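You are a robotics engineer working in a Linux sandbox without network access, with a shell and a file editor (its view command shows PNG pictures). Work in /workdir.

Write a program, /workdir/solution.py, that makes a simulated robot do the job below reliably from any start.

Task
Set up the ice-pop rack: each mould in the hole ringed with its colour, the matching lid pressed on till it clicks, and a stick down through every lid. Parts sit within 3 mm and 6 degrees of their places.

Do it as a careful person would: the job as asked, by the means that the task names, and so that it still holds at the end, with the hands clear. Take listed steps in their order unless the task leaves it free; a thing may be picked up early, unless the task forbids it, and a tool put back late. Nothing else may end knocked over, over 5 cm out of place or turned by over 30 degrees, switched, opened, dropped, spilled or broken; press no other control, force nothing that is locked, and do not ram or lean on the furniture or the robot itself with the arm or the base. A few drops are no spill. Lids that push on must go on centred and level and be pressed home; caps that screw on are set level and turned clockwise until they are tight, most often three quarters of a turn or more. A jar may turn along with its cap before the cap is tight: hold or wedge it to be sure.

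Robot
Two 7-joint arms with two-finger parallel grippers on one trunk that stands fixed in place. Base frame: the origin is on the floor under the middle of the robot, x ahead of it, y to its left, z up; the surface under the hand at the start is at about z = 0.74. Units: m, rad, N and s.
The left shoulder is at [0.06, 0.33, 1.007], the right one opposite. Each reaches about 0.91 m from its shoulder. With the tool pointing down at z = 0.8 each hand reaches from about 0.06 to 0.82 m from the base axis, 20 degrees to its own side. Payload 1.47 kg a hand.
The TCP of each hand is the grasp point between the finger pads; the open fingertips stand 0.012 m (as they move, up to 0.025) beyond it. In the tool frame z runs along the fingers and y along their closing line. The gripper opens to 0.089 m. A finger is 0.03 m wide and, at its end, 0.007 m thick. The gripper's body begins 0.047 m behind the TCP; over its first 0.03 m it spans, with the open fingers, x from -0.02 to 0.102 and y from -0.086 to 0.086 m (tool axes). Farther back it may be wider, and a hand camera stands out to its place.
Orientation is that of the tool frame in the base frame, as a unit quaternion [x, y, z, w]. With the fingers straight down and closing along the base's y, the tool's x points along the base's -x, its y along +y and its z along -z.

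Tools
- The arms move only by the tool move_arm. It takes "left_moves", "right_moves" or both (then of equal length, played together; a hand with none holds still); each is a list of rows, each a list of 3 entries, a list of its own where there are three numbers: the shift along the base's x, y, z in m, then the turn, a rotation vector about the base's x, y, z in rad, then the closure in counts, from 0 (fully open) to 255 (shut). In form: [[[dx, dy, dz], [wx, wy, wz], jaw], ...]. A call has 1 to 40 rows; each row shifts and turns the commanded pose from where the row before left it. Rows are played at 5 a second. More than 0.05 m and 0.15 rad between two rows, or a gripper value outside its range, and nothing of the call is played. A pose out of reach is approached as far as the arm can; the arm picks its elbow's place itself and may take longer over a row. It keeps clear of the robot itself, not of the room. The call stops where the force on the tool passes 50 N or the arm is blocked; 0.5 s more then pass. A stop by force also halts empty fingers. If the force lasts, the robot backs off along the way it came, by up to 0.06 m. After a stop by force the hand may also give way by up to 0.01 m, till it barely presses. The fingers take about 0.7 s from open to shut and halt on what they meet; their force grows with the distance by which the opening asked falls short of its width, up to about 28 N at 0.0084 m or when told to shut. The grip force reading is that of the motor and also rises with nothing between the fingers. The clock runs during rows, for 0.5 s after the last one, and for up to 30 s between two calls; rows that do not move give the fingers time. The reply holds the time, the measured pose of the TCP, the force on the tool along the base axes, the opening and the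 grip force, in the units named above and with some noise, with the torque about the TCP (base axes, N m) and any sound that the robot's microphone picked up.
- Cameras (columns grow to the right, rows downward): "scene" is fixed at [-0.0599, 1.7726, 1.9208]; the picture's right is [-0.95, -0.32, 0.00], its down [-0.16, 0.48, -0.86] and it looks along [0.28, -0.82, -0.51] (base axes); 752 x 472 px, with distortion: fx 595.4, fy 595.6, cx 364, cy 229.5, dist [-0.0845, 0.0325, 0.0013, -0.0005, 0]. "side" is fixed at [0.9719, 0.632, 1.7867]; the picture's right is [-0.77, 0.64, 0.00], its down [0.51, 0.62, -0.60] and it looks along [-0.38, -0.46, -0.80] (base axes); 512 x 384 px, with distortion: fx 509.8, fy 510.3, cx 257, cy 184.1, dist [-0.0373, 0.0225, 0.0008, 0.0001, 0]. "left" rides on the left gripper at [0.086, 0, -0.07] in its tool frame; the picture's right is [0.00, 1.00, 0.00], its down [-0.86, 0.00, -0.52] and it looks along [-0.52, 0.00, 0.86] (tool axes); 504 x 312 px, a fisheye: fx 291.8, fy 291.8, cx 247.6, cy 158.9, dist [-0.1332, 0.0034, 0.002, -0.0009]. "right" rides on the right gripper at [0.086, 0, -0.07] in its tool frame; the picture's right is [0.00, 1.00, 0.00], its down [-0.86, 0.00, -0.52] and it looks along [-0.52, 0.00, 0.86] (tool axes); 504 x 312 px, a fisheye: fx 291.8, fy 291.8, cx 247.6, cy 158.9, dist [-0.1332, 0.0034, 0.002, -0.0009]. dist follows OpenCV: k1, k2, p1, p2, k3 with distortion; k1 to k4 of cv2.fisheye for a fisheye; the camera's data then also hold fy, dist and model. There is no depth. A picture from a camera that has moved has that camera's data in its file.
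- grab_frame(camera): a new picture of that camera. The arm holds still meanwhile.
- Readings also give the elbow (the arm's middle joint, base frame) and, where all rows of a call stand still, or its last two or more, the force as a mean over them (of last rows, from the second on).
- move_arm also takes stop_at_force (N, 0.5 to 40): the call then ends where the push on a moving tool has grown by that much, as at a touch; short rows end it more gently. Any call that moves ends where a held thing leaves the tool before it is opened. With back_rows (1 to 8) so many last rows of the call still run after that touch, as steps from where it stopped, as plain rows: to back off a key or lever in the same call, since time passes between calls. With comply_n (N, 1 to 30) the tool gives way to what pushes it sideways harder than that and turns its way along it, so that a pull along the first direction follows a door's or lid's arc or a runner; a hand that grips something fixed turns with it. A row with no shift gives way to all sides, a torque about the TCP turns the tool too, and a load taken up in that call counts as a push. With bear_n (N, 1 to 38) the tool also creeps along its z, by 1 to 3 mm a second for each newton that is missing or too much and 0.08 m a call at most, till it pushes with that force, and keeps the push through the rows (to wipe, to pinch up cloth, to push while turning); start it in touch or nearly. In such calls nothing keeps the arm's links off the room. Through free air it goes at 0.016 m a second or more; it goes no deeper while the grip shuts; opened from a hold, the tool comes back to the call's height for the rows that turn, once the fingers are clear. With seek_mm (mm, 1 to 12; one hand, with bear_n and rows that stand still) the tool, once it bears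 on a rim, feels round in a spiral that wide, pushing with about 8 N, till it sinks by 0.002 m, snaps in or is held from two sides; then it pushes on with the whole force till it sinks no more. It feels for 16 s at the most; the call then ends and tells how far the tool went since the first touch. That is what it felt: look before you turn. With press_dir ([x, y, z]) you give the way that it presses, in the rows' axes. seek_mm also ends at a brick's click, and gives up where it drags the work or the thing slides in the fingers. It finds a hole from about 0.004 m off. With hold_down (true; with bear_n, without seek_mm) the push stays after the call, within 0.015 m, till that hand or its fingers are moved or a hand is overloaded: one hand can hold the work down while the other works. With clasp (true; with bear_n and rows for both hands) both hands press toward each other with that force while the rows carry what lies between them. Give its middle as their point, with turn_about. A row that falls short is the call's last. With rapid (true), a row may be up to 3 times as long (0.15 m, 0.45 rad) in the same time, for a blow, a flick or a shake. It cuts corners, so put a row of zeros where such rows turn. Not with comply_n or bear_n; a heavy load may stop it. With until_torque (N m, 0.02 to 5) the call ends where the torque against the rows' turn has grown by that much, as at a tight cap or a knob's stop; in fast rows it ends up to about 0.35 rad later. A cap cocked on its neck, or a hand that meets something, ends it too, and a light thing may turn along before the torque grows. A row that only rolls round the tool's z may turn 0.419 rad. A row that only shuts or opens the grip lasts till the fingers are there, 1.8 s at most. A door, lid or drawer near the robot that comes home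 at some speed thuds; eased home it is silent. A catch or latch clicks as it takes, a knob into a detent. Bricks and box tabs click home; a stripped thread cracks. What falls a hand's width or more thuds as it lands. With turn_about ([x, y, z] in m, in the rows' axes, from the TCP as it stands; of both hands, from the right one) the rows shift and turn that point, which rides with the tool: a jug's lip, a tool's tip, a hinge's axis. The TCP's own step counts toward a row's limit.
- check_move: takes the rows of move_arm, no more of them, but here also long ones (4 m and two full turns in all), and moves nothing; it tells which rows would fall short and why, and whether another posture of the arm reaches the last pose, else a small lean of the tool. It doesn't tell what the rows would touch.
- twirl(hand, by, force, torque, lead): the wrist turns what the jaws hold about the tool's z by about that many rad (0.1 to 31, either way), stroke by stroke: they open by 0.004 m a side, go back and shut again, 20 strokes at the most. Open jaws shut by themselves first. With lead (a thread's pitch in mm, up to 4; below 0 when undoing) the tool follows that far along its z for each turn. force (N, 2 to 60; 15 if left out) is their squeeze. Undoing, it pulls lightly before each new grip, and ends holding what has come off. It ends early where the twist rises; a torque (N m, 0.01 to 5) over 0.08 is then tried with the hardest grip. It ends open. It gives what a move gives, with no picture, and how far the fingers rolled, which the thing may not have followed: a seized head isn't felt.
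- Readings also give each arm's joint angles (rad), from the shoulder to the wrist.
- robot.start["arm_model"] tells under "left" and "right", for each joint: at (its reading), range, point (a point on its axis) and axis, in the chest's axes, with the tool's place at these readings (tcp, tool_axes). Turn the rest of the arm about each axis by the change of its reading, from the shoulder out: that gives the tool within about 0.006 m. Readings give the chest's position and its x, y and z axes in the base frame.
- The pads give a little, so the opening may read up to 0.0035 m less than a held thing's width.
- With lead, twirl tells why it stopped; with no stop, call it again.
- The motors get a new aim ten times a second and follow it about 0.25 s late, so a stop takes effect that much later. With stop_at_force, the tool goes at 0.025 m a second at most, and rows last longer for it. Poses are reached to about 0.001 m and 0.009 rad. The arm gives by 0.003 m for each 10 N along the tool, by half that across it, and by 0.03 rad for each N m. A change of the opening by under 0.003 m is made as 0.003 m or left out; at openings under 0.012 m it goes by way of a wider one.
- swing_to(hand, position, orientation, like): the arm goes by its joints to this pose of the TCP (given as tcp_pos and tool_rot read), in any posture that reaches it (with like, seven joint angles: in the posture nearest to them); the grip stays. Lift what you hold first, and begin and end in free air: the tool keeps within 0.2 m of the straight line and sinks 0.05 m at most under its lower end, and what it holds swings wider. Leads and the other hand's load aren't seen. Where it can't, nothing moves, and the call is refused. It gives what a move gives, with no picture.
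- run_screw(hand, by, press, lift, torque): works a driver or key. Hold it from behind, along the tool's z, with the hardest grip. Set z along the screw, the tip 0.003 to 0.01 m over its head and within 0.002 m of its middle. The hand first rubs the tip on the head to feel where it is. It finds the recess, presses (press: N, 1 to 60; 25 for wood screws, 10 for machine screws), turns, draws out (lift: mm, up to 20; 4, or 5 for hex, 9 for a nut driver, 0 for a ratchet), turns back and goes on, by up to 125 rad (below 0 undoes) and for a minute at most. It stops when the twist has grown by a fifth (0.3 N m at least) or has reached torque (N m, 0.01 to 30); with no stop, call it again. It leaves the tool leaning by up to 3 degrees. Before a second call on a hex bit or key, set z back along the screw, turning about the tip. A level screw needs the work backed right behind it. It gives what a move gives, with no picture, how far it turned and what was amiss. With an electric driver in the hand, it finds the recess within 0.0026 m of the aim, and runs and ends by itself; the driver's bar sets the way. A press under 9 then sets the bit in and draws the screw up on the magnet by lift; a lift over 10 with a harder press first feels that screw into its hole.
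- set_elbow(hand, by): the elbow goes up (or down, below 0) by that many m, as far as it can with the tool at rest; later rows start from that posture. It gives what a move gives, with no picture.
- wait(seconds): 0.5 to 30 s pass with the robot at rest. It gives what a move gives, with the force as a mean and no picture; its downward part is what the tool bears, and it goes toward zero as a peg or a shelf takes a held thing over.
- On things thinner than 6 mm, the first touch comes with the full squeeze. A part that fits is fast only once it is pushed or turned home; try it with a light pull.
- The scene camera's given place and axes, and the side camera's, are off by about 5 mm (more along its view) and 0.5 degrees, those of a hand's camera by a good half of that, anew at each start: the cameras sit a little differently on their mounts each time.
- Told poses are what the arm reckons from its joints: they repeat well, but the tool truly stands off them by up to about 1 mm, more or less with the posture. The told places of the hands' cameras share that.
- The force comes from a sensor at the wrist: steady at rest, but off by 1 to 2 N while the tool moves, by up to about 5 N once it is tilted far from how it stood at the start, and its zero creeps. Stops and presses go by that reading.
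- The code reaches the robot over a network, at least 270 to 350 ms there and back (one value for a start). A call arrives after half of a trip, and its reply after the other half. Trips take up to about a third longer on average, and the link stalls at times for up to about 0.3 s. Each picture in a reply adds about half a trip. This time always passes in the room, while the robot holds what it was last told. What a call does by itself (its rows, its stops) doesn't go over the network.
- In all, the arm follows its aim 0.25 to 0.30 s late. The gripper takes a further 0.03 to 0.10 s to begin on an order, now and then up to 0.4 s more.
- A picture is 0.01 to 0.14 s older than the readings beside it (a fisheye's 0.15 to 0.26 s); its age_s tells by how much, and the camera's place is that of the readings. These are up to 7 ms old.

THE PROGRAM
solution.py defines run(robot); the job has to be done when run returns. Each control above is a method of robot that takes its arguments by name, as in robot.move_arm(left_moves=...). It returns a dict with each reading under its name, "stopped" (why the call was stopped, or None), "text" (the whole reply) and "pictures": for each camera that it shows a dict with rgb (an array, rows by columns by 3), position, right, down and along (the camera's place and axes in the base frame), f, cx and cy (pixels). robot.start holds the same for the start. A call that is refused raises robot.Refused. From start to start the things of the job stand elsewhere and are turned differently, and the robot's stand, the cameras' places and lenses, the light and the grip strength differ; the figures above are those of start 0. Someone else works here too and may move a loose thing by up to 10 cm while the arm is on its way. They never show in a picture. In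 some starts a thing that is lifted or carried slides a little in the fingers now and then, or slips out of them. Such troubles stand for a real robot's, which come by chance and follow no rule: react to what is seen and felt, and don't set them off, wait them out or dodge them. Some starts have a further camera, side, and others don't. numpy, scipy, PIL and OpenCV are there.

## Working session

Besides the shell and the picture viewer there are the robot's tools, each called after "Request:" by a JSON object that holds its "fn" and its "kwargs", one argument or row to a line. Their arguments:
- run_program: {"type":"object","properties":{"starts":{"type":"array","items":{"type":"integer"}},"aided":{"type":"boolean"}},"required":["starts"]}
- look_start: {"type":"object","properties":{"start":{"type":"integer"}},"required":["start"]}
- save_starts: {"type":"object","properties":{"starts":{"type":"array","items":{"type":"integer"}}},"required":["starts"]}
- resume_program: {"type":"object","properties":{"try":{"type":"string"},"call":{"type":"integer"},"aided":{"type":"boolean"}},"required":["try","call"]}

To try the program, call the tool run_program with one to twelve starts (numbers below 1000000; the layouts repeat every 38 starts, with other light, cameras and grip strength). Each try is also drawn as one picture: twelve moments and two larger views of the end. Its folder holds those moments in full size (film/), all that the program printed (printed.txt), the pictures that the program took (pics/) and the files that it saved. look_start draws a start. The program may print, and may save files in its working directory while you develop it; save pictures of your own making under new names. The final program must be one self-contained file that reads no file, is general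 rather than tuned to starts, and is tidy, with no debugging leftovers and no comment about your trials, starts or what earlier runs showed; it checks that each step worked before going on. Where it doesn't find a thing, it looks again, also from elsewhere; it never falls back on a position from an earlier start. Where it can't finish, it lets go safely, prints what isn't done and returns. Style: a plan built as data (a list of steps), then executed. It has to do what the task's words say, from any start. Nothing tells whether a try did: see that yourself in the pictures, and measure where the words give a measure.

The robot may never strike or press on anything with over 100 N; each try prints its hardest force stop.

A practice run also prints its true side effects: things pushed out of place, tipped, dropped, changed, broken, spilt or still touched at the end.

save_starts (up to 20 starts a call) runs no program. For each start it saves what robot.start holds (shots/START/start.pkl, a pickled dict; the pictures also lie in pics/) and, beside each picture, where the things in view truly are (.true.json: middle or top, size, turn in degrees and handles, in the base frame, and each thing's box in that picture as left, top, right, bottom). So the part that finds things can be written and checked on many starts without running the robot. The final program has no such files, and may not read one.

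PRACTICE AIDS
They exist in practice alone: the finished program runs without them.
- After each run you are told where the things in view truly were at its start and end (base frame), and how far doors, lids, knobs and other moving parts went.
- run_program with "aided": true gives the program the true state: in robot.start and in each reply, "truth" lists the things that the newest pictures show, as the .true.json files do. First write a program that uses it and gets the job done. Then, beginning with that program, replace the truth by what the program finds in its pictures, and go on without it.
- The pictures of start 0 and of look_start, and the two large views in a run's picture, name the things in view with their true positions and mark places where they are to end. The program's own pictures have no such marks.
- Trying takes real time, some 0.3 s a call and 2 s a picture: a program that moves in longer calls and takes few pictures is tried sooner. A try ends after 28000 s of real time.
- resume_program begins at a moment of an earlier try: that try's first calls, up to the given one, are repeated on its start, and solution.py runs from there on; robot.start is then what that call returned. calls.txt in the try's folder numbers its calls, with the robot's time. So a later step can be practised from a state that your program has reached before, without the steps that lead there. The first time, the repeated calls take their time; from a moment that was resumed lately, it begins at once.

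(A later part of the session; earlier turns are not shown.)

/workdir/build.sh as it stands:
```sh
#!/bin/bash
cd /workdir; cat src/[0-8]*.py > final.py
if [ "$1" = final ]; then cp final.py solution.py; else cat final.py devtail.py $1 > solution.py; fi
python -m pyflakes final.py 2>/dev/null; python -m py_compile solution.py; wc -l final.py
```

```bash
cd /workdir && cat runs/034_start116/log.txt | cut -c1-200 | sed -n '8,80p'
```

```text
  #7 t973.0 move l n22  p[539.6 155.1 925.5] F[0.2, 0.6, -0.5] w88.3 q7 -104 el1.29   
  #8 look left pic3
    search white lid 0.78 [563.7 186.5 749.8] yaw 100.5 lean 179.7 
    polish white lid 0.79 [563.7 186.5 749.8] yaw -79.5 lean 179.8 
PICK white lid [563.7 186.5 749.8] yaw -79.5 lean 179.8 by right lean -63>+53 w 0.0535 cost 9.6 to table @64
  #9 t992.5 move l n16  p[ 379.8  520.2 1049.6] F[0.7, 0.3, -0.7] w88.3 q7 -85 el1.30   
  #10 t998.6 move r n24  p[556.4 188.5 924.3] F[0.1, -0.1, -0.1] w68.0 q7 77 el1.05   
  #11 t1000.8 set_ r n0 {'by': 0.11946755679753428} p[556.5 188.5 925. ] F[-0.1, -0.4, 0.1] w68.0 q7 110 el1.16   
  #12 t1002.6 move r n5  p[557.4 188.8 844.7] F[0.1, -0.2, -0.2] w68.0 q7 113 el1.12   
  #13 look right pic4
    refine white lid 0.62 (e 0.79) [563.6 186.4 750.1] yaw -80.2 lean 179.8 moved [-0.1 -0.2  0.3] 
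  #14 t1004.9 move r n4  p[556.9 188.8 799.3] F[0.1, -0.4, -0.5] w68.0 q7 115 el1.09   
  #15 look right pic5
    refine white lid 0.40 (e 0.60) [563.7 186.3 750.2] yaw -79.5 lean 179.8 moved [ 0.1 -0.   0.1] 
  #16 t1007.7 move r n6 {'stop_at_force': 4.0} p[556.7 189.2 770.7] F[0.3, -0.5, -0.2] w68.0 q7 117 el1.07   
  #17 t1009.5 move r n3  p[556.7 189.2 771.1] F[0.0, -0.8, -0.4] w53.6 q7 117 el1.07   
  #18 t1011.2 move r n4  p[556.8 188.8 802.3] F[-0.1, -0.3, 0.0] w53.6 q7 116 el1.09   
SETDOWN white lid
  #19 t1017.1 move r n25  p[ 371.2 -286.6  939. ] F[-0.6, -0.2, -0.5] w53.6 q7 3 el1.27   
  #20 t1020.6 move r n13  p[ 556.2 -262.4 1050. ] F[-0.4, -0.3, -0.5] w53.6 q7 -1 el1.29   
  #21 swing_to REFUSED it found no way there; nothing moved
  #22 t1024.2 move r n12  p[ 370.7 -288.   938.3] F[0.0, -0.3, -0.4] w53.6 q7 2 el1.27   
  #23 t1026.1 move r n5  p[ 370.4 -287.6  850.2] F[-0.2, 0.0, -0.2] w53.6 q7 -3 el1.24   
  #24 look right pic6
    load white lid slid 1.1 [ 349.7 -280.6  852.7] yaw -124.8 lean 64.3 
  #25 t1028.3 move r n3  p[ 370.6 -287.5  850.4] F[-0.4, -0.4, -0.3] w53.6 q7 -3 el1.24   
  #26 t1029.7 move r n3  p[ 371.1 -286.8  850.4] F[-0.3, -0.6, -0.4] w53.6 q7 -2 el1.24   
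  #27 t1032.8 move r n11 {'stop_at_force': 3.0} p[ 370.8 -287.   804.6] F[-0.2, -0.6, -0.5] w53.6 q7 -6 el1.22   
  #28 t1034.6 move r n5 {'stop_at_force': 2.5} p[ 371.  -286.7  797.4] F[-0.3, -0.2, -0.4] w53.6 q7 -6 el1.21   
  #29 t1036.5 move r n3  p[ 371.  -286.7  797.4] F[-0.1, -0.4, -0.2] w67.6 q7 -6 el1.21   
  #30 t1038.4 move r n5  p[ 370.7 -286.3  872.3] F[-0.5, -0.2, -0.7] w67.6 q7 -1 el1.25   
HUNT white lid
  #31 t1040.0 move r n4  p[ 370.8 -286.7  939.8] F[-0.1, -0.2, -0.4] w67.6 q7 3 el1.27   
  #32 t1046.5 move r n27  p[ 331.1 -244.1  939.4] F[-0.1, -0.2, -0.5] w88.3 q7 -81 el1.25   
  #33 t1049.4 move r n10  p[ 537.5 -180.7 1050.5] F[0.1, -0.5, -0.2] w88.3 q7 -84 el1.29   
  #34 t1053.3 swin r n0 {'position': [0.5375, -0.1807, 1.0505], 'like': [0.30389821346304846, 0.3, 0.0, 1.717, 0.0, 1.356, -1.471], 'orientation': [0.6548163497672242, 0.7557880311817119, 0.0, 2.83276
  #35 t1056.2 move r n10  p[ 329.8 -245.4  939. ] F[-0.5, -0.3, -0.1] w88.3 q7 -100 el1.27   
  #36 t1057.7 move r n3  p[ 330.3 -245.1  924.8] F[-0.1, -0.4, -0.6] w88.3 q7 -100 el1.28   
  #37 look right pic7
  #38 t1063.5 move r n22  p[ 389.3 -273.4  925. ] F[-0.2, -0.5, -0.5] w88.3 q7 -4 el1.30   
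  #39 look right pic8
  #40 t1069.1 move r n21  p[ 342.8 -320.1  925.4] F[-0.2, -0.7, -0.6] w88.3 q7 87 el1.26   
  #41 look right pic9
    search white lid 0.76 [ 391.4 -295.8  749.3] yaw -132.6 lean 0.1 
    polish white lid 0.76 [ 391.4 -295.8  749.2] yaw 47.5 lean 0.1 
PICK white lid [ 391.4 -295.8  749.2] yaw 47.5 lean 0.1 by left lean -63>+53 w 0.0535 cost 11.4 to table @116
  #42 t1091.6 move r n11  p[ 380.4 -519.9 1050.4] F[-0.2, -0.4, -0.3] w88.3 q7 84 el1.30   
  #43 t1098.5 move l n26  p[ 383.9 -189.3  941.5] F[0.9, 0.0, -0.3] w67.6 q7 105 el1.24   
  #44 t1099.6 move l n5  p[ 383.9 -189.3  941.6] F[1.2, 0.1, -0.5] w67.6 q7 105 el1.24   
  #45 t1100.7 move l n5  p[ 384.  -189.3  941.5] F[0.9, -0.1, -0.5] w67.6 q7 105 el1.24   
!! SETBACK the left arm does not get there
  #46 t1101.7 move l n6  p[ 383.9 -189.3  941.5] F[0.7, -0.2, -0.5] w67.6 q7 105 el1.24   
  #47 t1102.8 move l n5  p[ 383.9 -189.3  941.5] F[0.6, 0.2, -0.3] w67.6 q7 105 el1.24   
  #48 t1103.8 move l n5  p[ 383.9 -189.3  941.5] F[0.8, 0.3, -0.7] w67.6 q7 105 el1.24   
!! SETBACK the left arm does not get there
  #49 t1105.6 move l n3  p[ 383.8 -188.4  941.5] F[0.8, 0.0, -0.5] w79.7 q7 105 el1.24   
  #50 t1107.0 move r n3  p[ 380.4 -520.2 1050.2] F[-0.1, -0.4, -0.6] w88.3 q7 84 el1.30   
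PRINT [(180, [564.0, 187.0]), ('goal', 64, [358.0, -283.0]), (0, [391.0, -296.0]), ('goal', 116, [401.0, 210.0]), 'the left arm does not get there', (0, [391.0, -296.0])]
cpu 34.778084891
```

```bash
cd /workdir && ./build.sh && cp -r src old/src_035
```

```text
2005 final.py
```

Request:
{"fn": "run_program", "kwargs": {
  "starts": [121,122,123,124,125,126,127,128]
}}

```text
start 121: the program ran to its end; ended at 1291 s after 561 calls; force stops 0; side effects: none; picture: runs/035_start121/film.png
truly, at the start (base frame, m): ice-pop rack middle [0.463, -0.128, 0.77], turned -14.0 degrees; red ice-pop mould middle [0.595, -0.296, 0.777], turned -99.0 degrees; lolly stick middle [0.722, 0.173, 0.807], turned -90.0 degrees; yellow ice-pop mould middle [0.472, 0.083, 0.777], turned -179.0 degrees; lolly stick middle [0.722, 0.139, 0.807], turned -90.0 degrees; green ice-pop mould middle [0.678, -0.241, 0.777], turned -104.0 degrees; lolly stick middle [0.722, 0.105, 0.807], turned -90.0 degrees; purple ice-pop mould middle [0.686, 0.007, 0.777], turned 60.0 degrees; lolly stick middle [0.722, -0.363, 0.807], turned -90.0 degrees; white ice-pop mould middle [0.512, -0.361, 0.777], turned -156.0 degrees; lolly stick middle [0.722, -0.397, 0.807], turned -90.0 degrees; orange ice-pop mould middle [0.774, 0.076, 0.777], turned -107.0 degrees; lolly stick middle [0.722, -0.431, 0.807], turned -90.0 degrees; red slotted lid middle [0.63, 0.122, 0.749], turned 23.0 degrees; yellow slotted lid middle [0.811, -0.434, 0.749], turned -58.0 degrees; green slotted lid middle [0.744, -0.103, 0.749], turned -161.0 degrees
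truly, at the end (base frame, m): ice-pop rack middle [0.463, -0.128, 0.77], turned -14.0 degrees; red ice-pop mould middle [0.396, -0.064, 0.787], turned -63.0 degrees; lolly stick middle [0.532, -0.18, 0.81], turned 163.0 degrees; yellow ice-pop mould middle [0.474, -0.084, 0.787], turned 167.0 degrees; lolly stick middle [0.474, -0.084, 0.81], turned -13.0 degrees; green ice-pop mould middle [0.551, -0.103, 0.787], turned -78.0 degrees; lolly stick middle [0.378, -0.142, 0.81], turned -14.0 degrees; purple ice-pop mould middle [0.378, -0.142, 0.787], turned 16.0 degrees; lolly stick middle [0.453, -0.161, 0.81], turned -14.0 degrees; white ice-pop mould middle [0.454, -0.161, 0.787], turned -115.0 degrees; lolly stick middle [0.396, -0.064, 0.81], turned -15.0 degrees; orange ice-pop mould middle [0.532, -0.181, 0.787], turned -146.0 degrees; lolly stick middle [0.551, -0.103, 0.81], turned -12.0 degrees; red slotted lid middle [0.396, -0.064, 0.825], turned -15.0 degrees; yellow slotted lid middle [0.474, -0.084, 0.825], turned -13.0 degrees; green slotted lid middle [0.551, -0.103, 0.825], turned 168.0 degrees
yellow lid: the yellow lid did not click; looking again
green stick: the wood stick slipped out of the fingers; looking again

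start 122: the program ran to its end; ended at 1012 s after 435 calls; force stops 0; side effects: none; picture: runs/035_start122/film.png
truly, at the start (base frame, m): ice-pop rack middle [0.621, -0.028, 0.77], turned 24.0 degrees; red ice-pop mould middle [0.497, -0.302, 0.777], turned 113.0 degrees; lolly stick middle [0.672, 0.273, 0.807], turned -90.0 degrees; yellow ice-pop mould middle [0.643, 0.42, 0.777], turned -91.0 degrees; lolly stick middle [0.672, 0.239, 0.807], turned -90.0 degrees; green ice-pop mould middle [0.724, -0.372, 0.777], turned -151.0 degrees; lolly stick middle [0.672, 0.205, 0.807], turned -90.0 degrees; purple ice-pop mould middle [0.804, 0.213, 0.777], turned 37.0 degrees; lolly stick middle [0.672, -0.263, 0.807], turned -90.0 degrees; white ice-pop mould middle [0.404, 0.003, 0.777], turned -50.0 degrees; lolly stick middle [0.672, -0.297, 0.807], turned -90.0 degrees; orange ice-pop mould middle [0.667, 0.333, 0.777], turned 45.0 degrees; lolly stick middle [0.672, -0.331, 0.807], turned -90.0 degrees; red slotted lid middle [0.726, 0.186, 0.749], turned -177.0 degrees; yellow slotted lid middle [0.554, -0.413, 0.749], turned -133.0 degrees; green slotted lid middle [0.593, -0.219, 0.749], turned -60.0 degrees
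truly, at the end (base frame, m): ice-pop rack middle [0.621, -0.028, 0.77], turned 24.0 degrees; red ice-pop mould middle [0.529, -0.018, 0.787], turned 145.0 degrees; lolly stick middle [0.561, -0.092, 0.81], turned 25.0 degrees; yellow ice-pop mould middle [0.602, 0.014, 0.787], turned -123.0 degrees; lolly stick middle [0.53, -0.018, 0.81], turned 22.0 degrees; green ice-pop mould middle [0.676, 0.047, 0.787], turned -110.0 degrees; lolly stick middle [0.676, 0.046, 0.81], turned 24.0 degrees; purple ice-pop mould middle [0.56, -0.092, 0.787], turned 28.0 degrees; lolly stick middle [0.603, 0.015, 0.81], turned -155.0 degrees; white ice-pop mould middle [0.634, -0.059, 0.787], turned -26.0 degrees; lolly stick middle [0.709, -0.028, 0.81], turned -156.0 degrees; orange ice-pop mould middle [0.708, -0.028, 0.787], turned 23.0 degrees; lolly stick middle [0.634, -0.059, 0.81], turned 25.0 degrees; red slotted lid middle [0.529, -0.018, 0.825], turned -157.0 degrees; yellow slotted lid middle [0.602, 0.014, 0.825], turned -156.0 degrees; green slotted lid middle [0.676, 0.047, 0.825], turned 24.0 degrees
orange mould: the orange mould is not where it was; looking again

start 123: the program ran to its end; ended at 1123 s after 482 calls; force stops 0; side effects: none; picture: runs/035_start123/film.png
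truly, at the start (base frame, m): ice-pop rack middle [0.457, 0.008, 0.77], turned -26.0 degrees; red ice-pop mould middle [0.539, -0.294, 0.777], turned 56.0 degrees; lolly stick middle [0.672, 0.323, 0.807], turned -90.0 degrees; yellow ice-pop mould middle [0.717, 0.114, 0.777], turned 67.0 degrees; lolly stick middle [0.672, 0.289, 0.807], turned -90.0 degrees; green ice-pop mould middle [0.537, -0.197, 0.777], turned -96.0 degrees; lolly stick middle [0.672, 0.255, 0.807], turned -90.0 degrees; purple ice-pop mould middle [0.806, 0.413, 0.777], turned 81.0 degrees; lolly stick middle [0.672, -0.213, 0.807], turned -90.0 degrees; white ice-pop mould middle [0.87, -0.29, 0.777], turned -80.0 degrees; lolly stick middle [0.672, -0.247, 0.807], turned -90.0 degrees; orange ice-pop mould middle [0.591, 0.359, 0.777], turned -105.0 degrees; lolly stick middle [0.672, -0.281, 0.807], turned -90.0 degrees; red slotted lid middle [0.343, 0.237, 0.749], turned -94.0 degrees; yellow slotted lid middle [0.541, -0.416, 0.749], turned 50.0 degrees; green slotted lid middle [0.303, -0.208, 0.749], turned 89.0 degrees
truly, at the end (base frame, m): ice-pop rack middle [0.457, 0.008, 0.77], turned -26.0 degrees; red ice-pop mould middle [0.405, 0.084, 0.787], turned 77.0 degrees; lolly stick middle [0.406, 0.084, 0.81], turned 155.0 degrees; yellow ice-pop mould middle [0.478, 0.049, 0.787], turned 81.0 degrees; lolly stick middle [0.477, 0.049, 0.81], turned -28.0 degrees; green ice-pop mould middle [0.55, 0.014, 0.787], turned -71.0 degrees; lolly stick middle [0.549, 0.014, 0.81], turned -26.0 degrees; purple ice-pop mould middle [0.371, 0.012, 0.787], turned -1.0 degrees; lolly stick middle [0.515, -0.058, 0.81], turned 154.0 degrees; white ice-pop mould middle [0.443, -0.023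, 0.787], turned -87.0 degrees; lolly stick middle [0.443, -0.024, 0.81], turned 154.0 degrees; orange ice-pop mould middle [0.515, -0.058, 0.787], turned 177.0 degrees; lolly stick middle [0.371, 0.012, 0.81], turned 153.0 degrees; red slotted lid middle [0.405, 0.084, 0.825], turned -25.0 degrees; yellow slotted lid middle [0.478, 0.049, 0.825], turned 153.0 degrees; green slotted lid middle [0.55, 0.014, 0.825], turned 154.0 degrees
purple lid: the purple lid slipped out of the fingers; looking again
red stick: the wood stick slipped out of the fingers; looking again

start 124: the program ran to its end; ended at 1098 s after 449 calls; force stops 0; side effects: none; picture: runs/035_start124/film.png
truly, at the start (base frame, m): ice-pop rack middle [0.56, 0.077, 0.77], turned -85.0 degrees; red ice-pop mould middle [0.769, -0.281, 0.777], turned 17.0 degrees; lolly stick middle [0.672, 0.373, 0.807], turned -90.0 degrees; yellow ice-pop mould middle [0.61, 0.455, 0.777], turned -89.0 degrees; lolly stick middle [0.672, 0.339, 0.807], turned -90.0 degrees; green ice-pop mould middle [0.609, -0.363, 0.777], turned 91.0 degrees; lolly stick middle [0.672, 0.305, 0.807], turned -90.0 degrees; purple ice-pop mould middle [0.717, 0.448, 0.777], turned -83.0 degrees; lolly stick middle [0.672, -0.163, 0.807], turned -90.0 degrees; white ice-pop mould middle [0.61, -0.112, 0.777], turned 62.0 degrees; lolly stick middle [0.672, -0.197, 0.807], turned -90.0 degrees; orange ice-pop mould middle [0.73, 0.238, 0.777], turned 177.0 degrees; lolly stick middle [0.672, -0.231, 0.807], turned -90.0 degrees; red slotted lid middle [0.467, 0.455, 0.749], turned -168.0 degrees; yellow slotted lid middle [0.743, -0.113, 0.749], turned 145.0 degrees; green slotted lid middle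 [0.381, -0.07, 0.749], turned 131.0 degrees
truly, at the end (base frame, m): ice-pop rack middle [0.56, 0.077, 0.77], turned -85.0 degrees; red ice-pop mould middle [0.598, 0.16, 0.787], turned 67.0 degrees; lolly stick middle [0.613, 0.001, 0.81], turned 92.0 degrees; yellow ice-pop mould middle [0.605, 0.081, 0.787], turned -132.0 degrees; lolly stick middle [0.532, -0.006, 0.81], turned 95.0 degrees; green ice-pop mould middle [0.612, 0.001, 0.787], turned 138.0 degrees; lolly stick middle [0.599, 0.161, 0.81], turned -85.0 degrees; purple ice-pop mould middle [0.519, 0.155, 0.787], turned -132.0 degrees; lolly stick middle [0.606, 0.081, 0.81], turned -88.0 degrees; white ice-pop mould middle [0.526, 0.075, 0.787], turned 99.0 degrees; lolly stick middle [0.526, 0.074, 0.81], turned -87.0 degrees; orange ice-pop mould middle [0.532, -0.006, 0.787], turned 149.0 degrees; lolly stick middle [0.519, 0.155, 0.81], turned -85.0 degrees; red slotted lid middle [0.598, 0.16, 0.825], turned 95.0 degrees; yellow slotted lid middle [0.605, 0.081, 0.825], turned -87.0 degrees; green slotted lid middle [0.612, 0.001, 0.825], turned 92.0 degrees
red mould: the red mould is not where it was; looking again

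start 125: the program ran to its end; ended at 1056 s after 438 calls; force stops 0; side effects: none; picture: runs/035_start125/film.png
truly, at the start (base frame, m): ice-pop rack middle [0.566, 0.02, 0.77], turned -90.0 degrees; red ice-pop mould middle [0.486, -0.471, 0.777], turned 145.0 degrees; lolly stick middle [0.672, 0.323, 0.807], turned -90.0 degrees; yellow ice-pop mould middle [0.426, -0.061, 0.777], turned -166.0 degrees; lolly stick middle [0.672, 0.289, 0.807], turned -90.0 degrees; green ice-pop mould middle [0.711, -0.39, 0.777], turned -15.0 degrees; lolly stick middle [0.672, 0.255, 0.807], turned -90.0 degrees; purple ice-pop mould middle [0.713, 0.139, 0.777], turned -52.0 degrees; lolly stick middle [0.672, -0.213, 0.807], turned -90.0 degrees; white ice-pop mould middle [0.454, -0.249, 0.777], turned 166.0 degrees; lolly stick middle [0.672, -0.247, 0.807], turned -90.0 degrees; orange ice-pop mould middle [0.449, 0.437, 0.777], turned -142.0 degrees; lolly stick middle [0.672, -0.281, 0.807], turned -90.0 degrees; red slotted lid middle [0.542, 0.312, 0.749], turned 122.0 degrees; yellow slotted lid middle [0.577, -0.365, 0.749], turned 140.0 degrees; green slotted lid middle [0.34, -0.042, 0.749], turned -106.0 degrees
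truly, at the end (base frame, m): ice-pop rack middle [0.566, 0.02, 0.77], turned -90.0 degrees; red ice-pop mould middle [0.612, 0.101, 0.787], turned -157.0 degrees; lolly stick middle [0.533, -0.061, 0.81], turned -90.0 degrees; yellow ice-pop mould middle [0.612, 0.02, 0.787], turned -154.0 degrees; lolly stick middle [0.612, 0.101, 0.81], turned -92.0 degrees; green ice-pop mould middle [0.613, -0.059, 0.787], turned 26.0 degrees; lolly stick middle [0.613, -0.059, 0.81], turned -89.0 degrees; purple ice-pop mould middle [0.532, 0.1, 0.787], turned -75.0 degrees; lolly stick middle [0.612, 0.02, 0.81], turned -89.0 degrees; white ice-pop mould middle [0.532, 0.02, 0.787], turned -163.0 degrees; lolly stick middle [0.532, 0.021, 0.81], turned -92.0 degrees; orange ice-pop mould middle [0.532, -0.061, 0.787], turned 153.0 degrees; lolly stick middle [0.531, 0.1, 0.81], turned -86.0 degrees; red slotted lid middle [0.612, 0.101, 0.825], turned 90.0 degrees; yellow slotted lid middle [0.612, 0.02, 0.825], turned 91.0 degrees; green slotted lid middle [0.613, -0.059, 0.825], turned -89.0 degrees
green mould: the green mould is not where it was; looking again

start 126: the program ran to its end; ended at 994 s after 417 calls; force stops 0; side effects: none; picture: runs/035_start126/film.png
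truly, at the start (base frame, m): ice-pop rack middle [0.516, -0.044, 0.77], turned -89.0 degrees; red ice-pop mould middle [0.736, -0.375, 0.777], turned -118.0 degrees; lolly stick middle [0.672, 0.273, 0.807], turned -90.0 degrees; yellow ice-pop mould middle [0.871, 0.222, 0.777], turned 42.0 degrees; lolly stick middle [0.672, 0.239, 0.807], turned -90.0 degrees; green ice-pop mould middle [0.643, -0.464, 0.777], turned 58.0 degrees; lolly stick middle [0.672, 0.205, 0.807], turned -90.0 degrees; purple ice-pop mould middle [0.506, 0.268, 0.777], turned 93.0 degrees; lolly stick middle [0.672, -0.263, 0.807], turned -90.0 degrees; white ice-pop mould middle [0.591, -0.243, 0.777], turned -71.0 degrees; lolly stick middle [0.672, -0.297, 0.807], turned -90.0 degrees; orange ice-pop mould middle [0.574, 0.184, 0.777], turned 14.0 degrees; lolly stick middle [0.672, -0.331, 0.807], turned -90.0 degrees; red slotted lid middle [0.374, 0.121, 0.749], turned 138.0 degrees; yellow slotted lid middle [0.376, -0.262, 0.749], turned 48.0 degrees; green slotted lid middle [0.719, -0.049, 0.749], turned 171.0 degrees
truly, at the end (base frame, m): ice-pop rack middle [0.516, -0.044, 0.77], turned -89.0 degrees; red ice-pop mould middle [0.56, 0.036, 0.787], turned -62.0 degrees; lolly stick middle [0.484, -0.125, 0.81], turned -89.0 degrees; yellow ice-pop mould middle [0.563, -0.043, 0.787], turned -27.0 degrees; lolly stick middle [0.563, -0.043, 0.81], turned -87.0 degrees; green ice-pop mould middle [0.564, -0.124, 0.787], turned 95.0 degrees; lolly stick middle [0.564, -0.123, 0.81], turned -89.0 degrees; purple ice-pop mould middle [0.48, 0.035, 0.787], turned 61.0 degrees; lolly stick middle [0.56, 0.036, 0.81], turned -89.0 degrees; white ice-pop mould middle [0.482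, -0.045, 0.787], turned -38.0 degrees; lolly stick middle [0.482, -0.045, 0.81], turned -88.0 degrees; orange ice-pop mould middle [0.484, -0.126, 0.787], turned -8.0 degrees; lolly stick middle [0.48, 0.035, 0.81], turned 91.0 degrees; red slotted lid middle [0.56, 0.036, 0.825], turned 93.0 degrees; yellow slotted lid middle [0.563, -0.043, 0.825], turned 93.0 degrees; green slotted lid middle [0.564, -0.124, 0.825], turned 91.0 degrees

start 127: the program ran to its end; ended at 1277 s after 507 calls; force stops 0; side effects: none; picture: runs/035_start127/film.png
truly, at the start (base frame, m): ice-pop rack middle [0.567, -0.006, 0.77], turned -97.0 degrees; red ice-pop mould middle [0.36, -0.276, 0.777], turned 1.0 degrees; lolly stick middle [0.672, 0.273, 0.807], turned -90.0 degrees; yellow ice-pop mould middle [0.717, 0.102, 0.777], turned 115.0 degrees; lolly stick middle [0.672, 0.239, 0.807], turned -90.0 degrees; green ice-pop mould middle [0.6, -0.229, 0.777], turned -165.0 degrees; lolly stick middle [0.672, 0.205, 0.807], turned -90.0 degrees; purple ice-pop mould middle [0.731, 0.202, 0.777], turned -54.0 degrees; lolly stick middle [0.672, -0.263, 0.807], turned -90.0 degrees; white ice-pop mould middle [0.317, -0.132, 0.777], turned 14.0 degrees; lolly stick middle [0.672, -0.297, 0.807], turned -90.0 degrees; orange ice-pop mould middle [0.628, 0.297, 0.777], turned -96.0 degrees; lolly stick middle [0.672, -0.331, 0.807], turned -90.0 degrees; red slotted lid middle [0.408, 0.105, 0.749], turned 177.0 degrees; yellow slotted lid middle [0.582, -0.336, 0.749], turned 135.0 degrees; green slotted lid middle [0.488, -0.488, 0.749], turned -80.0 degrees
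truly, at the end (base frame, m): ice-pop rack middle [0.568, -0.006, 0.77], turned -97.0 degrees; red ice-pop mould middle [0.623, 0.067, 0.787], turned 19.0 degrees; lolly stick middle [0.534, -0.002, 0.81], turned -97.0 degrees; yellow ice-pop mould middle [0.613, -0.012, 0.787], turned 25.0 degrees; lolly stick middle [0.525, -0.081, 0.81], turned -96.0 degrees; green ice-pop mould middle [0.603, -0.091, 0.787], turned -152.0 degrees; lolly stick middle [0.623, 0.067, 0.81], turned -95.0 degrees; purple ice-pop mould middle [0.544, 0.076, 0.787], turned -96.0 degrees; lolly stick middle [0.603, -0.091, 0.81], turned -97.0 degrees; white ice-pop mould middle [0.534, -0.002, 0.787], turned 18.0 degrees; lolly stick middle [0.613, -0.011, 0.81], turned -97.0 degrees; orange ice-pop mould middle [0.524, -0.081, 0.787], turned 123.0 degrees; lolly stick middle [0.544, 0.076, 0.81], turned 84.0 degrees; red slotted lid middle [0.623, 0.067, 0.825], turned 85.0 degrees; yellow slotted lid middle [0.613, -0.012, 0.825], turned -97.0 degrees; green slotted lid middle [0.603, -0.091, 0.825], turned -97.0 degrees
yellow mould: the yellow mould slipped out of the fingers; looking again
white lid: the white lid slipped out of the fingers; looking again

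start 128: the program ran to its end; ended at 1016 s after 445 calls; force stops 0; side effects: none; picture: runs/035_start128/film.png
truly, at the start (base frame, m): ice-pop rack middle [0.62, -0.034, 0.77], turned -90.0 degrees; red ice-pop mould middle [0.577, -0.295, 0.777], turned -15.0 degrees; lolly stick middle [0.722, 0.273, 0.807], turned -90.0 degrees; yellow ice-pop mould middle [0.751, 0.097, 0.777], turned 90.0 degrees; lolly stick middle [0.722, 0.239, 0.807], turned -90.0 degrees; green ice-pop mould middle [0.678, -0.466, 0.777], turned 133.0 degrees; lolly stick middle [0.722, 0.205, 0.807], turned -90.0 degrees; purple ice-pop mould middle [0.529, 0.198, 0.777], turned 123.0 degrees; lolly stick middle [0.722, -0.263, 0.807], turned -90.0 degrees; white ice-pop mould middle [0.492, -0.245, 0.777], turned 94.0 degrees; lolly stick middle [0.722, -0.297, 0.807], turned -90.0 degrees; orange ice-pop mould middle [0.813, 0.322, 0.777], turned 8.0 degrees; lolly stick middle [0.722, -0.331, 0.807], turned -90.0 degrees; red slotted lid middle [0.328, 0.174, 0.749], turned 19.0 degrees; yellow slotted lid middle [0.555, -0.415, 0.749], turned 35.0 degrees; green slotted lid middle [0.381, -0.075, 0.749], turned 165.0 degrees
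truly, at the end (base frame, m): ice-pop rack middle [0.62, -0.034, 0.77], turned -90.0 degrees; red ice-pop mould middle [0.666, 0.046, 0.787], turned 28.0 degrees; lolly stick middle [0.586, 0.046, 0.81], turned -91.0 degrees; yellow ice-pop mould middle [0.665, -0.035, 0.787], turned 62.0 degrees; lolly stick middle [0.586, -0.034, 0.81], turned -90.0 degrees; green ice-pop mould middle [0.666, -0.115, 0.787], turned 174.0 degrees; lolly stick middle [0.666, 0.046, 0.81], turned -90.0 degrees; purple ice-pop mould middle [0.586, 0.046, 0.787], turned 100.0 degrees; lolly stick middle [0.666, -0.115, 0.81], turned -88.0 degrees; white ice-pop mould middle [0.586, -0.034, 0.787], turned 133.0 degrees; lolly stick middle [0.585, -0.114, 0.81], turned 89.0 degrees; orange ice-pop mould middle [0.585, -0.115, 0.787], turned -41.0 degrees; lolly stick middle [0.666, -0.034, 0.81], turned -91.0 degrees; red slotted lid middle [0.666, 0.046, 0.825], turned 90.0 degrees; yellow slotted lid middle [0.665, -0.035, 0.825], turned 89.0 degrees; green slotted lid middle [0.666, -0.115, 0.825], turned 92.0 degrees
yellow stick: the wood stick slipped out of the fingers; looking again
```

```bash
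cd /workdir && python fin.py 035_start121 035_start122 035_start123 035_start124 035_start125 035_start126 035_start127 035_start128; cat fin.py
```

```text
035_start121 clicked 6 thuds 1 last checks ['T', 'T', 'T', 'T', 'T', 'T'] []
035_start122 clicked 6 thuds 0 last checks ['T', 'T', 'T', 'T', 'T', 'T'] []
035_start123 clicked 6 thuds 0 last checks ['T', 'T', 'T', 'T', 'T', 'T'] []
035_start124 clicked 6 thuds 0 last checks ['T', 'T', 'T', 'T', 'T', 'T'] []
035_start125 clicked 6 thuds 0 last checks ['T', 'T', 'T', 'T', 'T', 'T'] []
035_start126 clicked 6 thuds 0 last checks ['T', 'T', 'T', 'T', 'T', 'T'] []
035_start127 clicked 6 thuds 0 last checks ['T', 'T', 'T', 'T', 'T', 'T'] []
035_start128 clicked 6 thuds 0 last checks ['T', 'T', 'T', 'T', 'T', 'T'] []
# last close views of each run, cropped round the rack, and the clicks heard
from lib import *
import re
ims=[]
for run in sys.argv[1:]:
    L=open(f'runs/{run}/log.txt').read().split('\n'); cur=None; clicks=[]; thuds=0
    for l in L:
        if l.startswith('PUT'): cur=l[4:]
        if l.startswith('PICK') and 'lid' in l.split('[')[0]:
            c=' '.join(l.split()[1:3]); clicks=[x for x in clicks if x!=c]
        if 'HEARD' in l and re.search('HEARD.*(snap|click)',l): clicks.append(cur)
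        thuds+='HEARD' in l and 'thud' in l
    print(run,'clicked',len(set(clicks)),'thuds',thuds,'last checks',[l.split()[-1][0] for l in L if 'shows_stick' in l][-6:],[l for l in L if l.startswith('PRINT not') or l.startswith('PRINT inter')])
    st,rec=pickle.load(open(f'runs/{run}/rec.pkl','rb'))
    f=sorted(glob.glob(f'runs/{run}/pics/*.png'),key=lambda f:int(os.path.basename(f).split('_')[0]))
    for g in f[-5],f[-2]:
        im=np.array(Image.open(g).convert('RGB'))[:240,62:442].copy(); cv2.putText(im,run[9:],(4,16),0,0.5,(255,255,0),1); ims.append(im)
mont(ims,4,'v/a.png')
```

View /workdir/v/a.png

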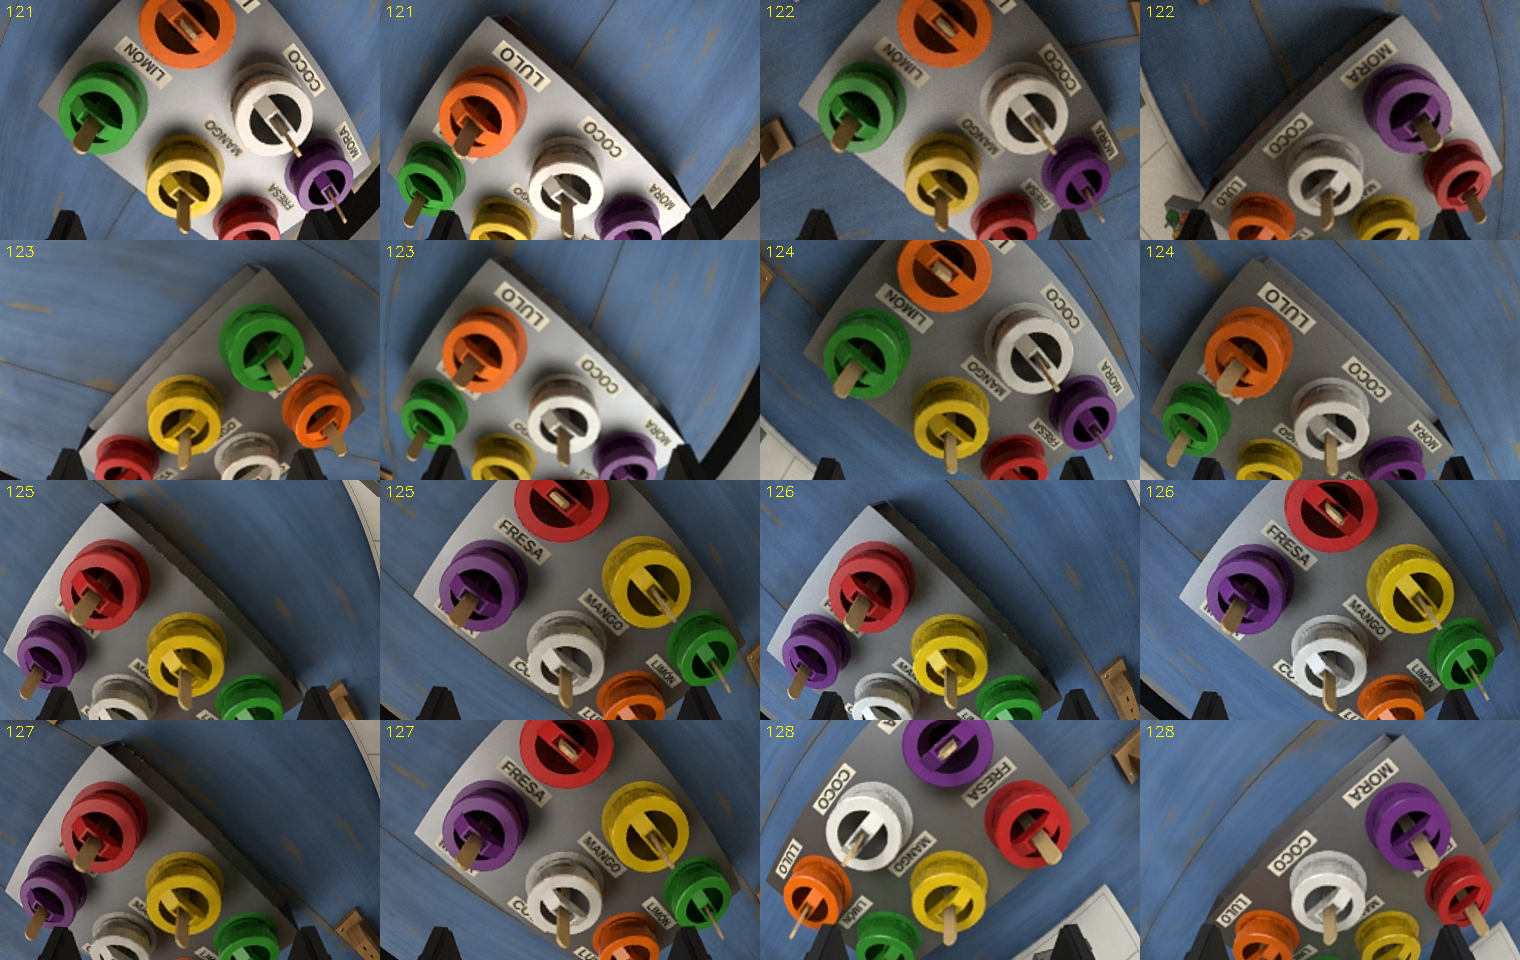

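```bash
cd /workdir && grep -n "SETBACK" runs/035_start12*/log.txt | cut -c1-150; awk '/PUT yellow lid/{c++} c==1' runs/035_start121/log.txt | head -40 | cut -c1-210
```

```text
runs/035_start121/log.txt:302:!! SETBACK the yellow lid did not click
runs/035_start121/log.txt:561:!! SETBACK the wood stick slipped out of the fingers
runs/035_start122/log.txt:139:!! SETBACK the orange mould is not where it was
runs/035_start123/log.txt:380:!! SETBACK the purple lid slipped out of the fingers
runs/035_start123/log.txt:529:!! SETBACK the wood stick slipped out of the fingers
runs/035_start124/log.txt:117:!! SETBACK the red mould is not where it was
runs/035_start125/log.txt:59:!! SETBACK the green mould is not where it was
runs/035_start127/log.txt:91:!! SETBACK the yellow mould slipped out of the fingers
runs/035_start127/log.txt:430:!! SETBACK the white lid slipped out of the fingers
runs/035_start128/log.txt:443:!! SETBACK the wood stick slipped out of the fingers
PUT yellow lid
  #187 t402.0 move r n18  p[474.8 -83.6 924.5] F[0.0, 0.2, -0.1] w50.0 q7 -1 el1.29   ['head pan, tilt: [-0.113, 0.909]']
  #188 t403.9 move r n5  p[475.5 -82.2 864.9] F[-0.1, -0.2, 0.0] w50.0 q7 -2 el1.29   ['head pan, tilt: [-0.113, 0.909]']
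  #189 look right pic43
    track grey rack True e 0.55 moved [0. 0. 0.] 
    load yellow lid slid 5.6 [475.  -81.4 846.3] yaw 163.3 lean 7.0 
  #190 t406.4 move r n4  p[472.5 -85.  865.2] F[-0.1, 0.2, 0.0] w50.0 q7 -5 el1.29   ['head pan, tilt: [-0.113, 0.909]']
  #191 t407.9 move r n3  p[472.9 -84.7 855.3] F[-0.2, 0.0, 0.2] w50.0 q7 -5 el1.29   ['head pan, tilt: [-0.113, 0.909]']
  #192 t410.3 move r n8 {'stop_at_force': 3.0} p[473.1 -84.3 842.6] F[-0.1, 0.1, 0.1] w50.0 q7 -4 el1.29   ['head pan, tilt: [-0.113, 0.909]']
  #193 t412.5 move r n3  p[473.3 -84.4 842.5] F[-0.1, 0.2, 0.3] w67.6 q7 -5 el1.29   ['head pan, tilt: [-0.113, 0.909]']
  #194 t414.1 move r n4  p[474.4 -83.  862.7] F[0.0, 0.1, 0.0] w67.6 q7 -4 el1.29   ['head pan, tilt: [-0.113, 0.909]']
  #195 t415.8 move r n3  p[474.4 -82.9 862.7] F[-0.1, 0.1, 0.1] w40.9 q7 -4 el1.29   ['head pan, tilt: [-0.113, 0.909]']
  #196 t417.4 move r n7 {'stop_at_force': 3.0} p[475.  -82.7 859.7] F[0.7, -0.3, 0.5] w40.9 q7 -4 el1.29 STOP stopped in row 4 (right hand): the force on the tool changed by as much as was asked; the commanded 
  #197 t422.4 move r n27 {'stop_at_force': 18} p[475.7 -83.9 851.2] F[-1.2, -2.0, 7.6] w48.1 q7 -3 el1.28 STOP stopped in row 21 (right hand): the force on the tool changed by as much as was asked; the commande
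  #198 t426.7 move r n27 {'stop_at_force': 30} p[478.6 -82.5 855.4] F[-1.8, -2.7, 9.3] w44.8 q7 -3 el1.28 STOP stopped in row 17 (right hand): the force on the tool changed by as much as was asked; the commande
  #199 t432.5 move r n27 {'stop_at_force': 40} p[481.2 -80.7 855.7] F[-2.9, -2.0, 9.3] w44.5 q7 -1 el1.28 STOP stopped in row 25 (right hand): the force on the tool changed by as much as was asked; the commande
  #200 t433.9 move r n5  p[480.  -81.3 926.2] F[0.0, 0.1, 0.1] w41.2 q7 -1 el1.29 STOP stopped in row 4 (right hand): the held thing left the tool; the commanded pose is now the measured one  ['head pan, tilt: 
  #201 t435.3 move r n3  p[481.3 -80.5 930.2] F[-0.2, -0.1, 0.2] w41.2 q7 -1 el1.29   ['head pan, tilt: [-0.113, 0.909]']
!! SETBACK the yellow lid did not click
PRINT yellow lid: the yellow lid did not click; looking again
  #202 t437.1 move r n3  p[481.2 -80.5 931. ] F[0.0, 0.1, 0.3] w68.0 q7 -1 el1.29   ['head pan, tilt: [-0.113, 0.909]']
SURVEY
  #203 t442.6 move r n22  p[ 579.7 -170.9 1049.3] F[0.0, -0.1, -0.2] w88.7 q7 -129 el1.28   ['head pan, tilt: [-0.113, 0.909]']
  #204 look right pic44
  #205 t447.7 move r n19  p[ 560.1 -149.7 1050.5] F[0.0, 0.1, 0.1] w88.7 q7 -37 el1.29   ['head pan, tilt: [-0.113, 0.909]']
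  #206 look right pic45
  #207 t452.9 move r n19  p[ 580.  -150.  1050.4] F[0.0, -0.1, 0.1] w88.7 q7 50 el1.28   ['head pan, tilt: [-0.113, 0.909]']
  #208 look right pic46
  #209 t457.6 move r n17  p[ 540.3 -170.7 1050.6] F[0.0, 0.0, 0.1] w88.7 q7 131 el1.29   ['head pan, tilt: [-0.113, 0.909]']
  #210 look right pic47
  #211 t461.9 move r n15  p[ 380.6 -519.3 1049.4] F[0.1, 0.2, -0.1] w88.7 q7 109 el1.27   ['head pan, tilt: [-0.113, 0.909]']
  #212 t463.5 set_ r n0 {'by': 0.034807866382799084} p[ 380.8 -518.5 1048.9] F[-0.1, 0.2, 0.0] w88.7 q7 97 el1.29   ['head pan, tilt: [-0.113, 0.909]']
  #213 t465.1 move r n4  p[ 379.2 -521.2 1050.1] F[0.1, 0.1, 0.1] w88.7 q7 97 el1.30   ['head pan, tilt: [-0.113, 0.909]']
  #214 t469.8 move l n18  p[ 540.5  168.7 1049.6] F[-0.1, 0.2, -0.1] w88.7 q7 134 el1.29   ['head pan, tilt: [-0.113, 0.909]']
  #215 look left pic48
  #216 t474.5 move l n17  p[ 580.2  150.  1050.1] F[0.1, 0.2, 0.1] w88.7 q7 58 el1.28   ['head pan, tilt: [-0.113, 0.909]']
  #217 look left pic49
  #218 t479.7 move l n19  p[ 560.1  149.7 1050.2] F[0.2, 0.2, 0.1] w88.7 q7 -31 el1.28   ['head pan, tilt: [-0.113, 0.909]']
  #219 look left pic50
  #220 t484.9 move l n19  p[ 579.8  170.4 1049.7] F[0.0, 0.2, -0.1] w88.7 q7 -122 el1.28   ['head pan, tilt: [-0.113, 0.909]']
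```

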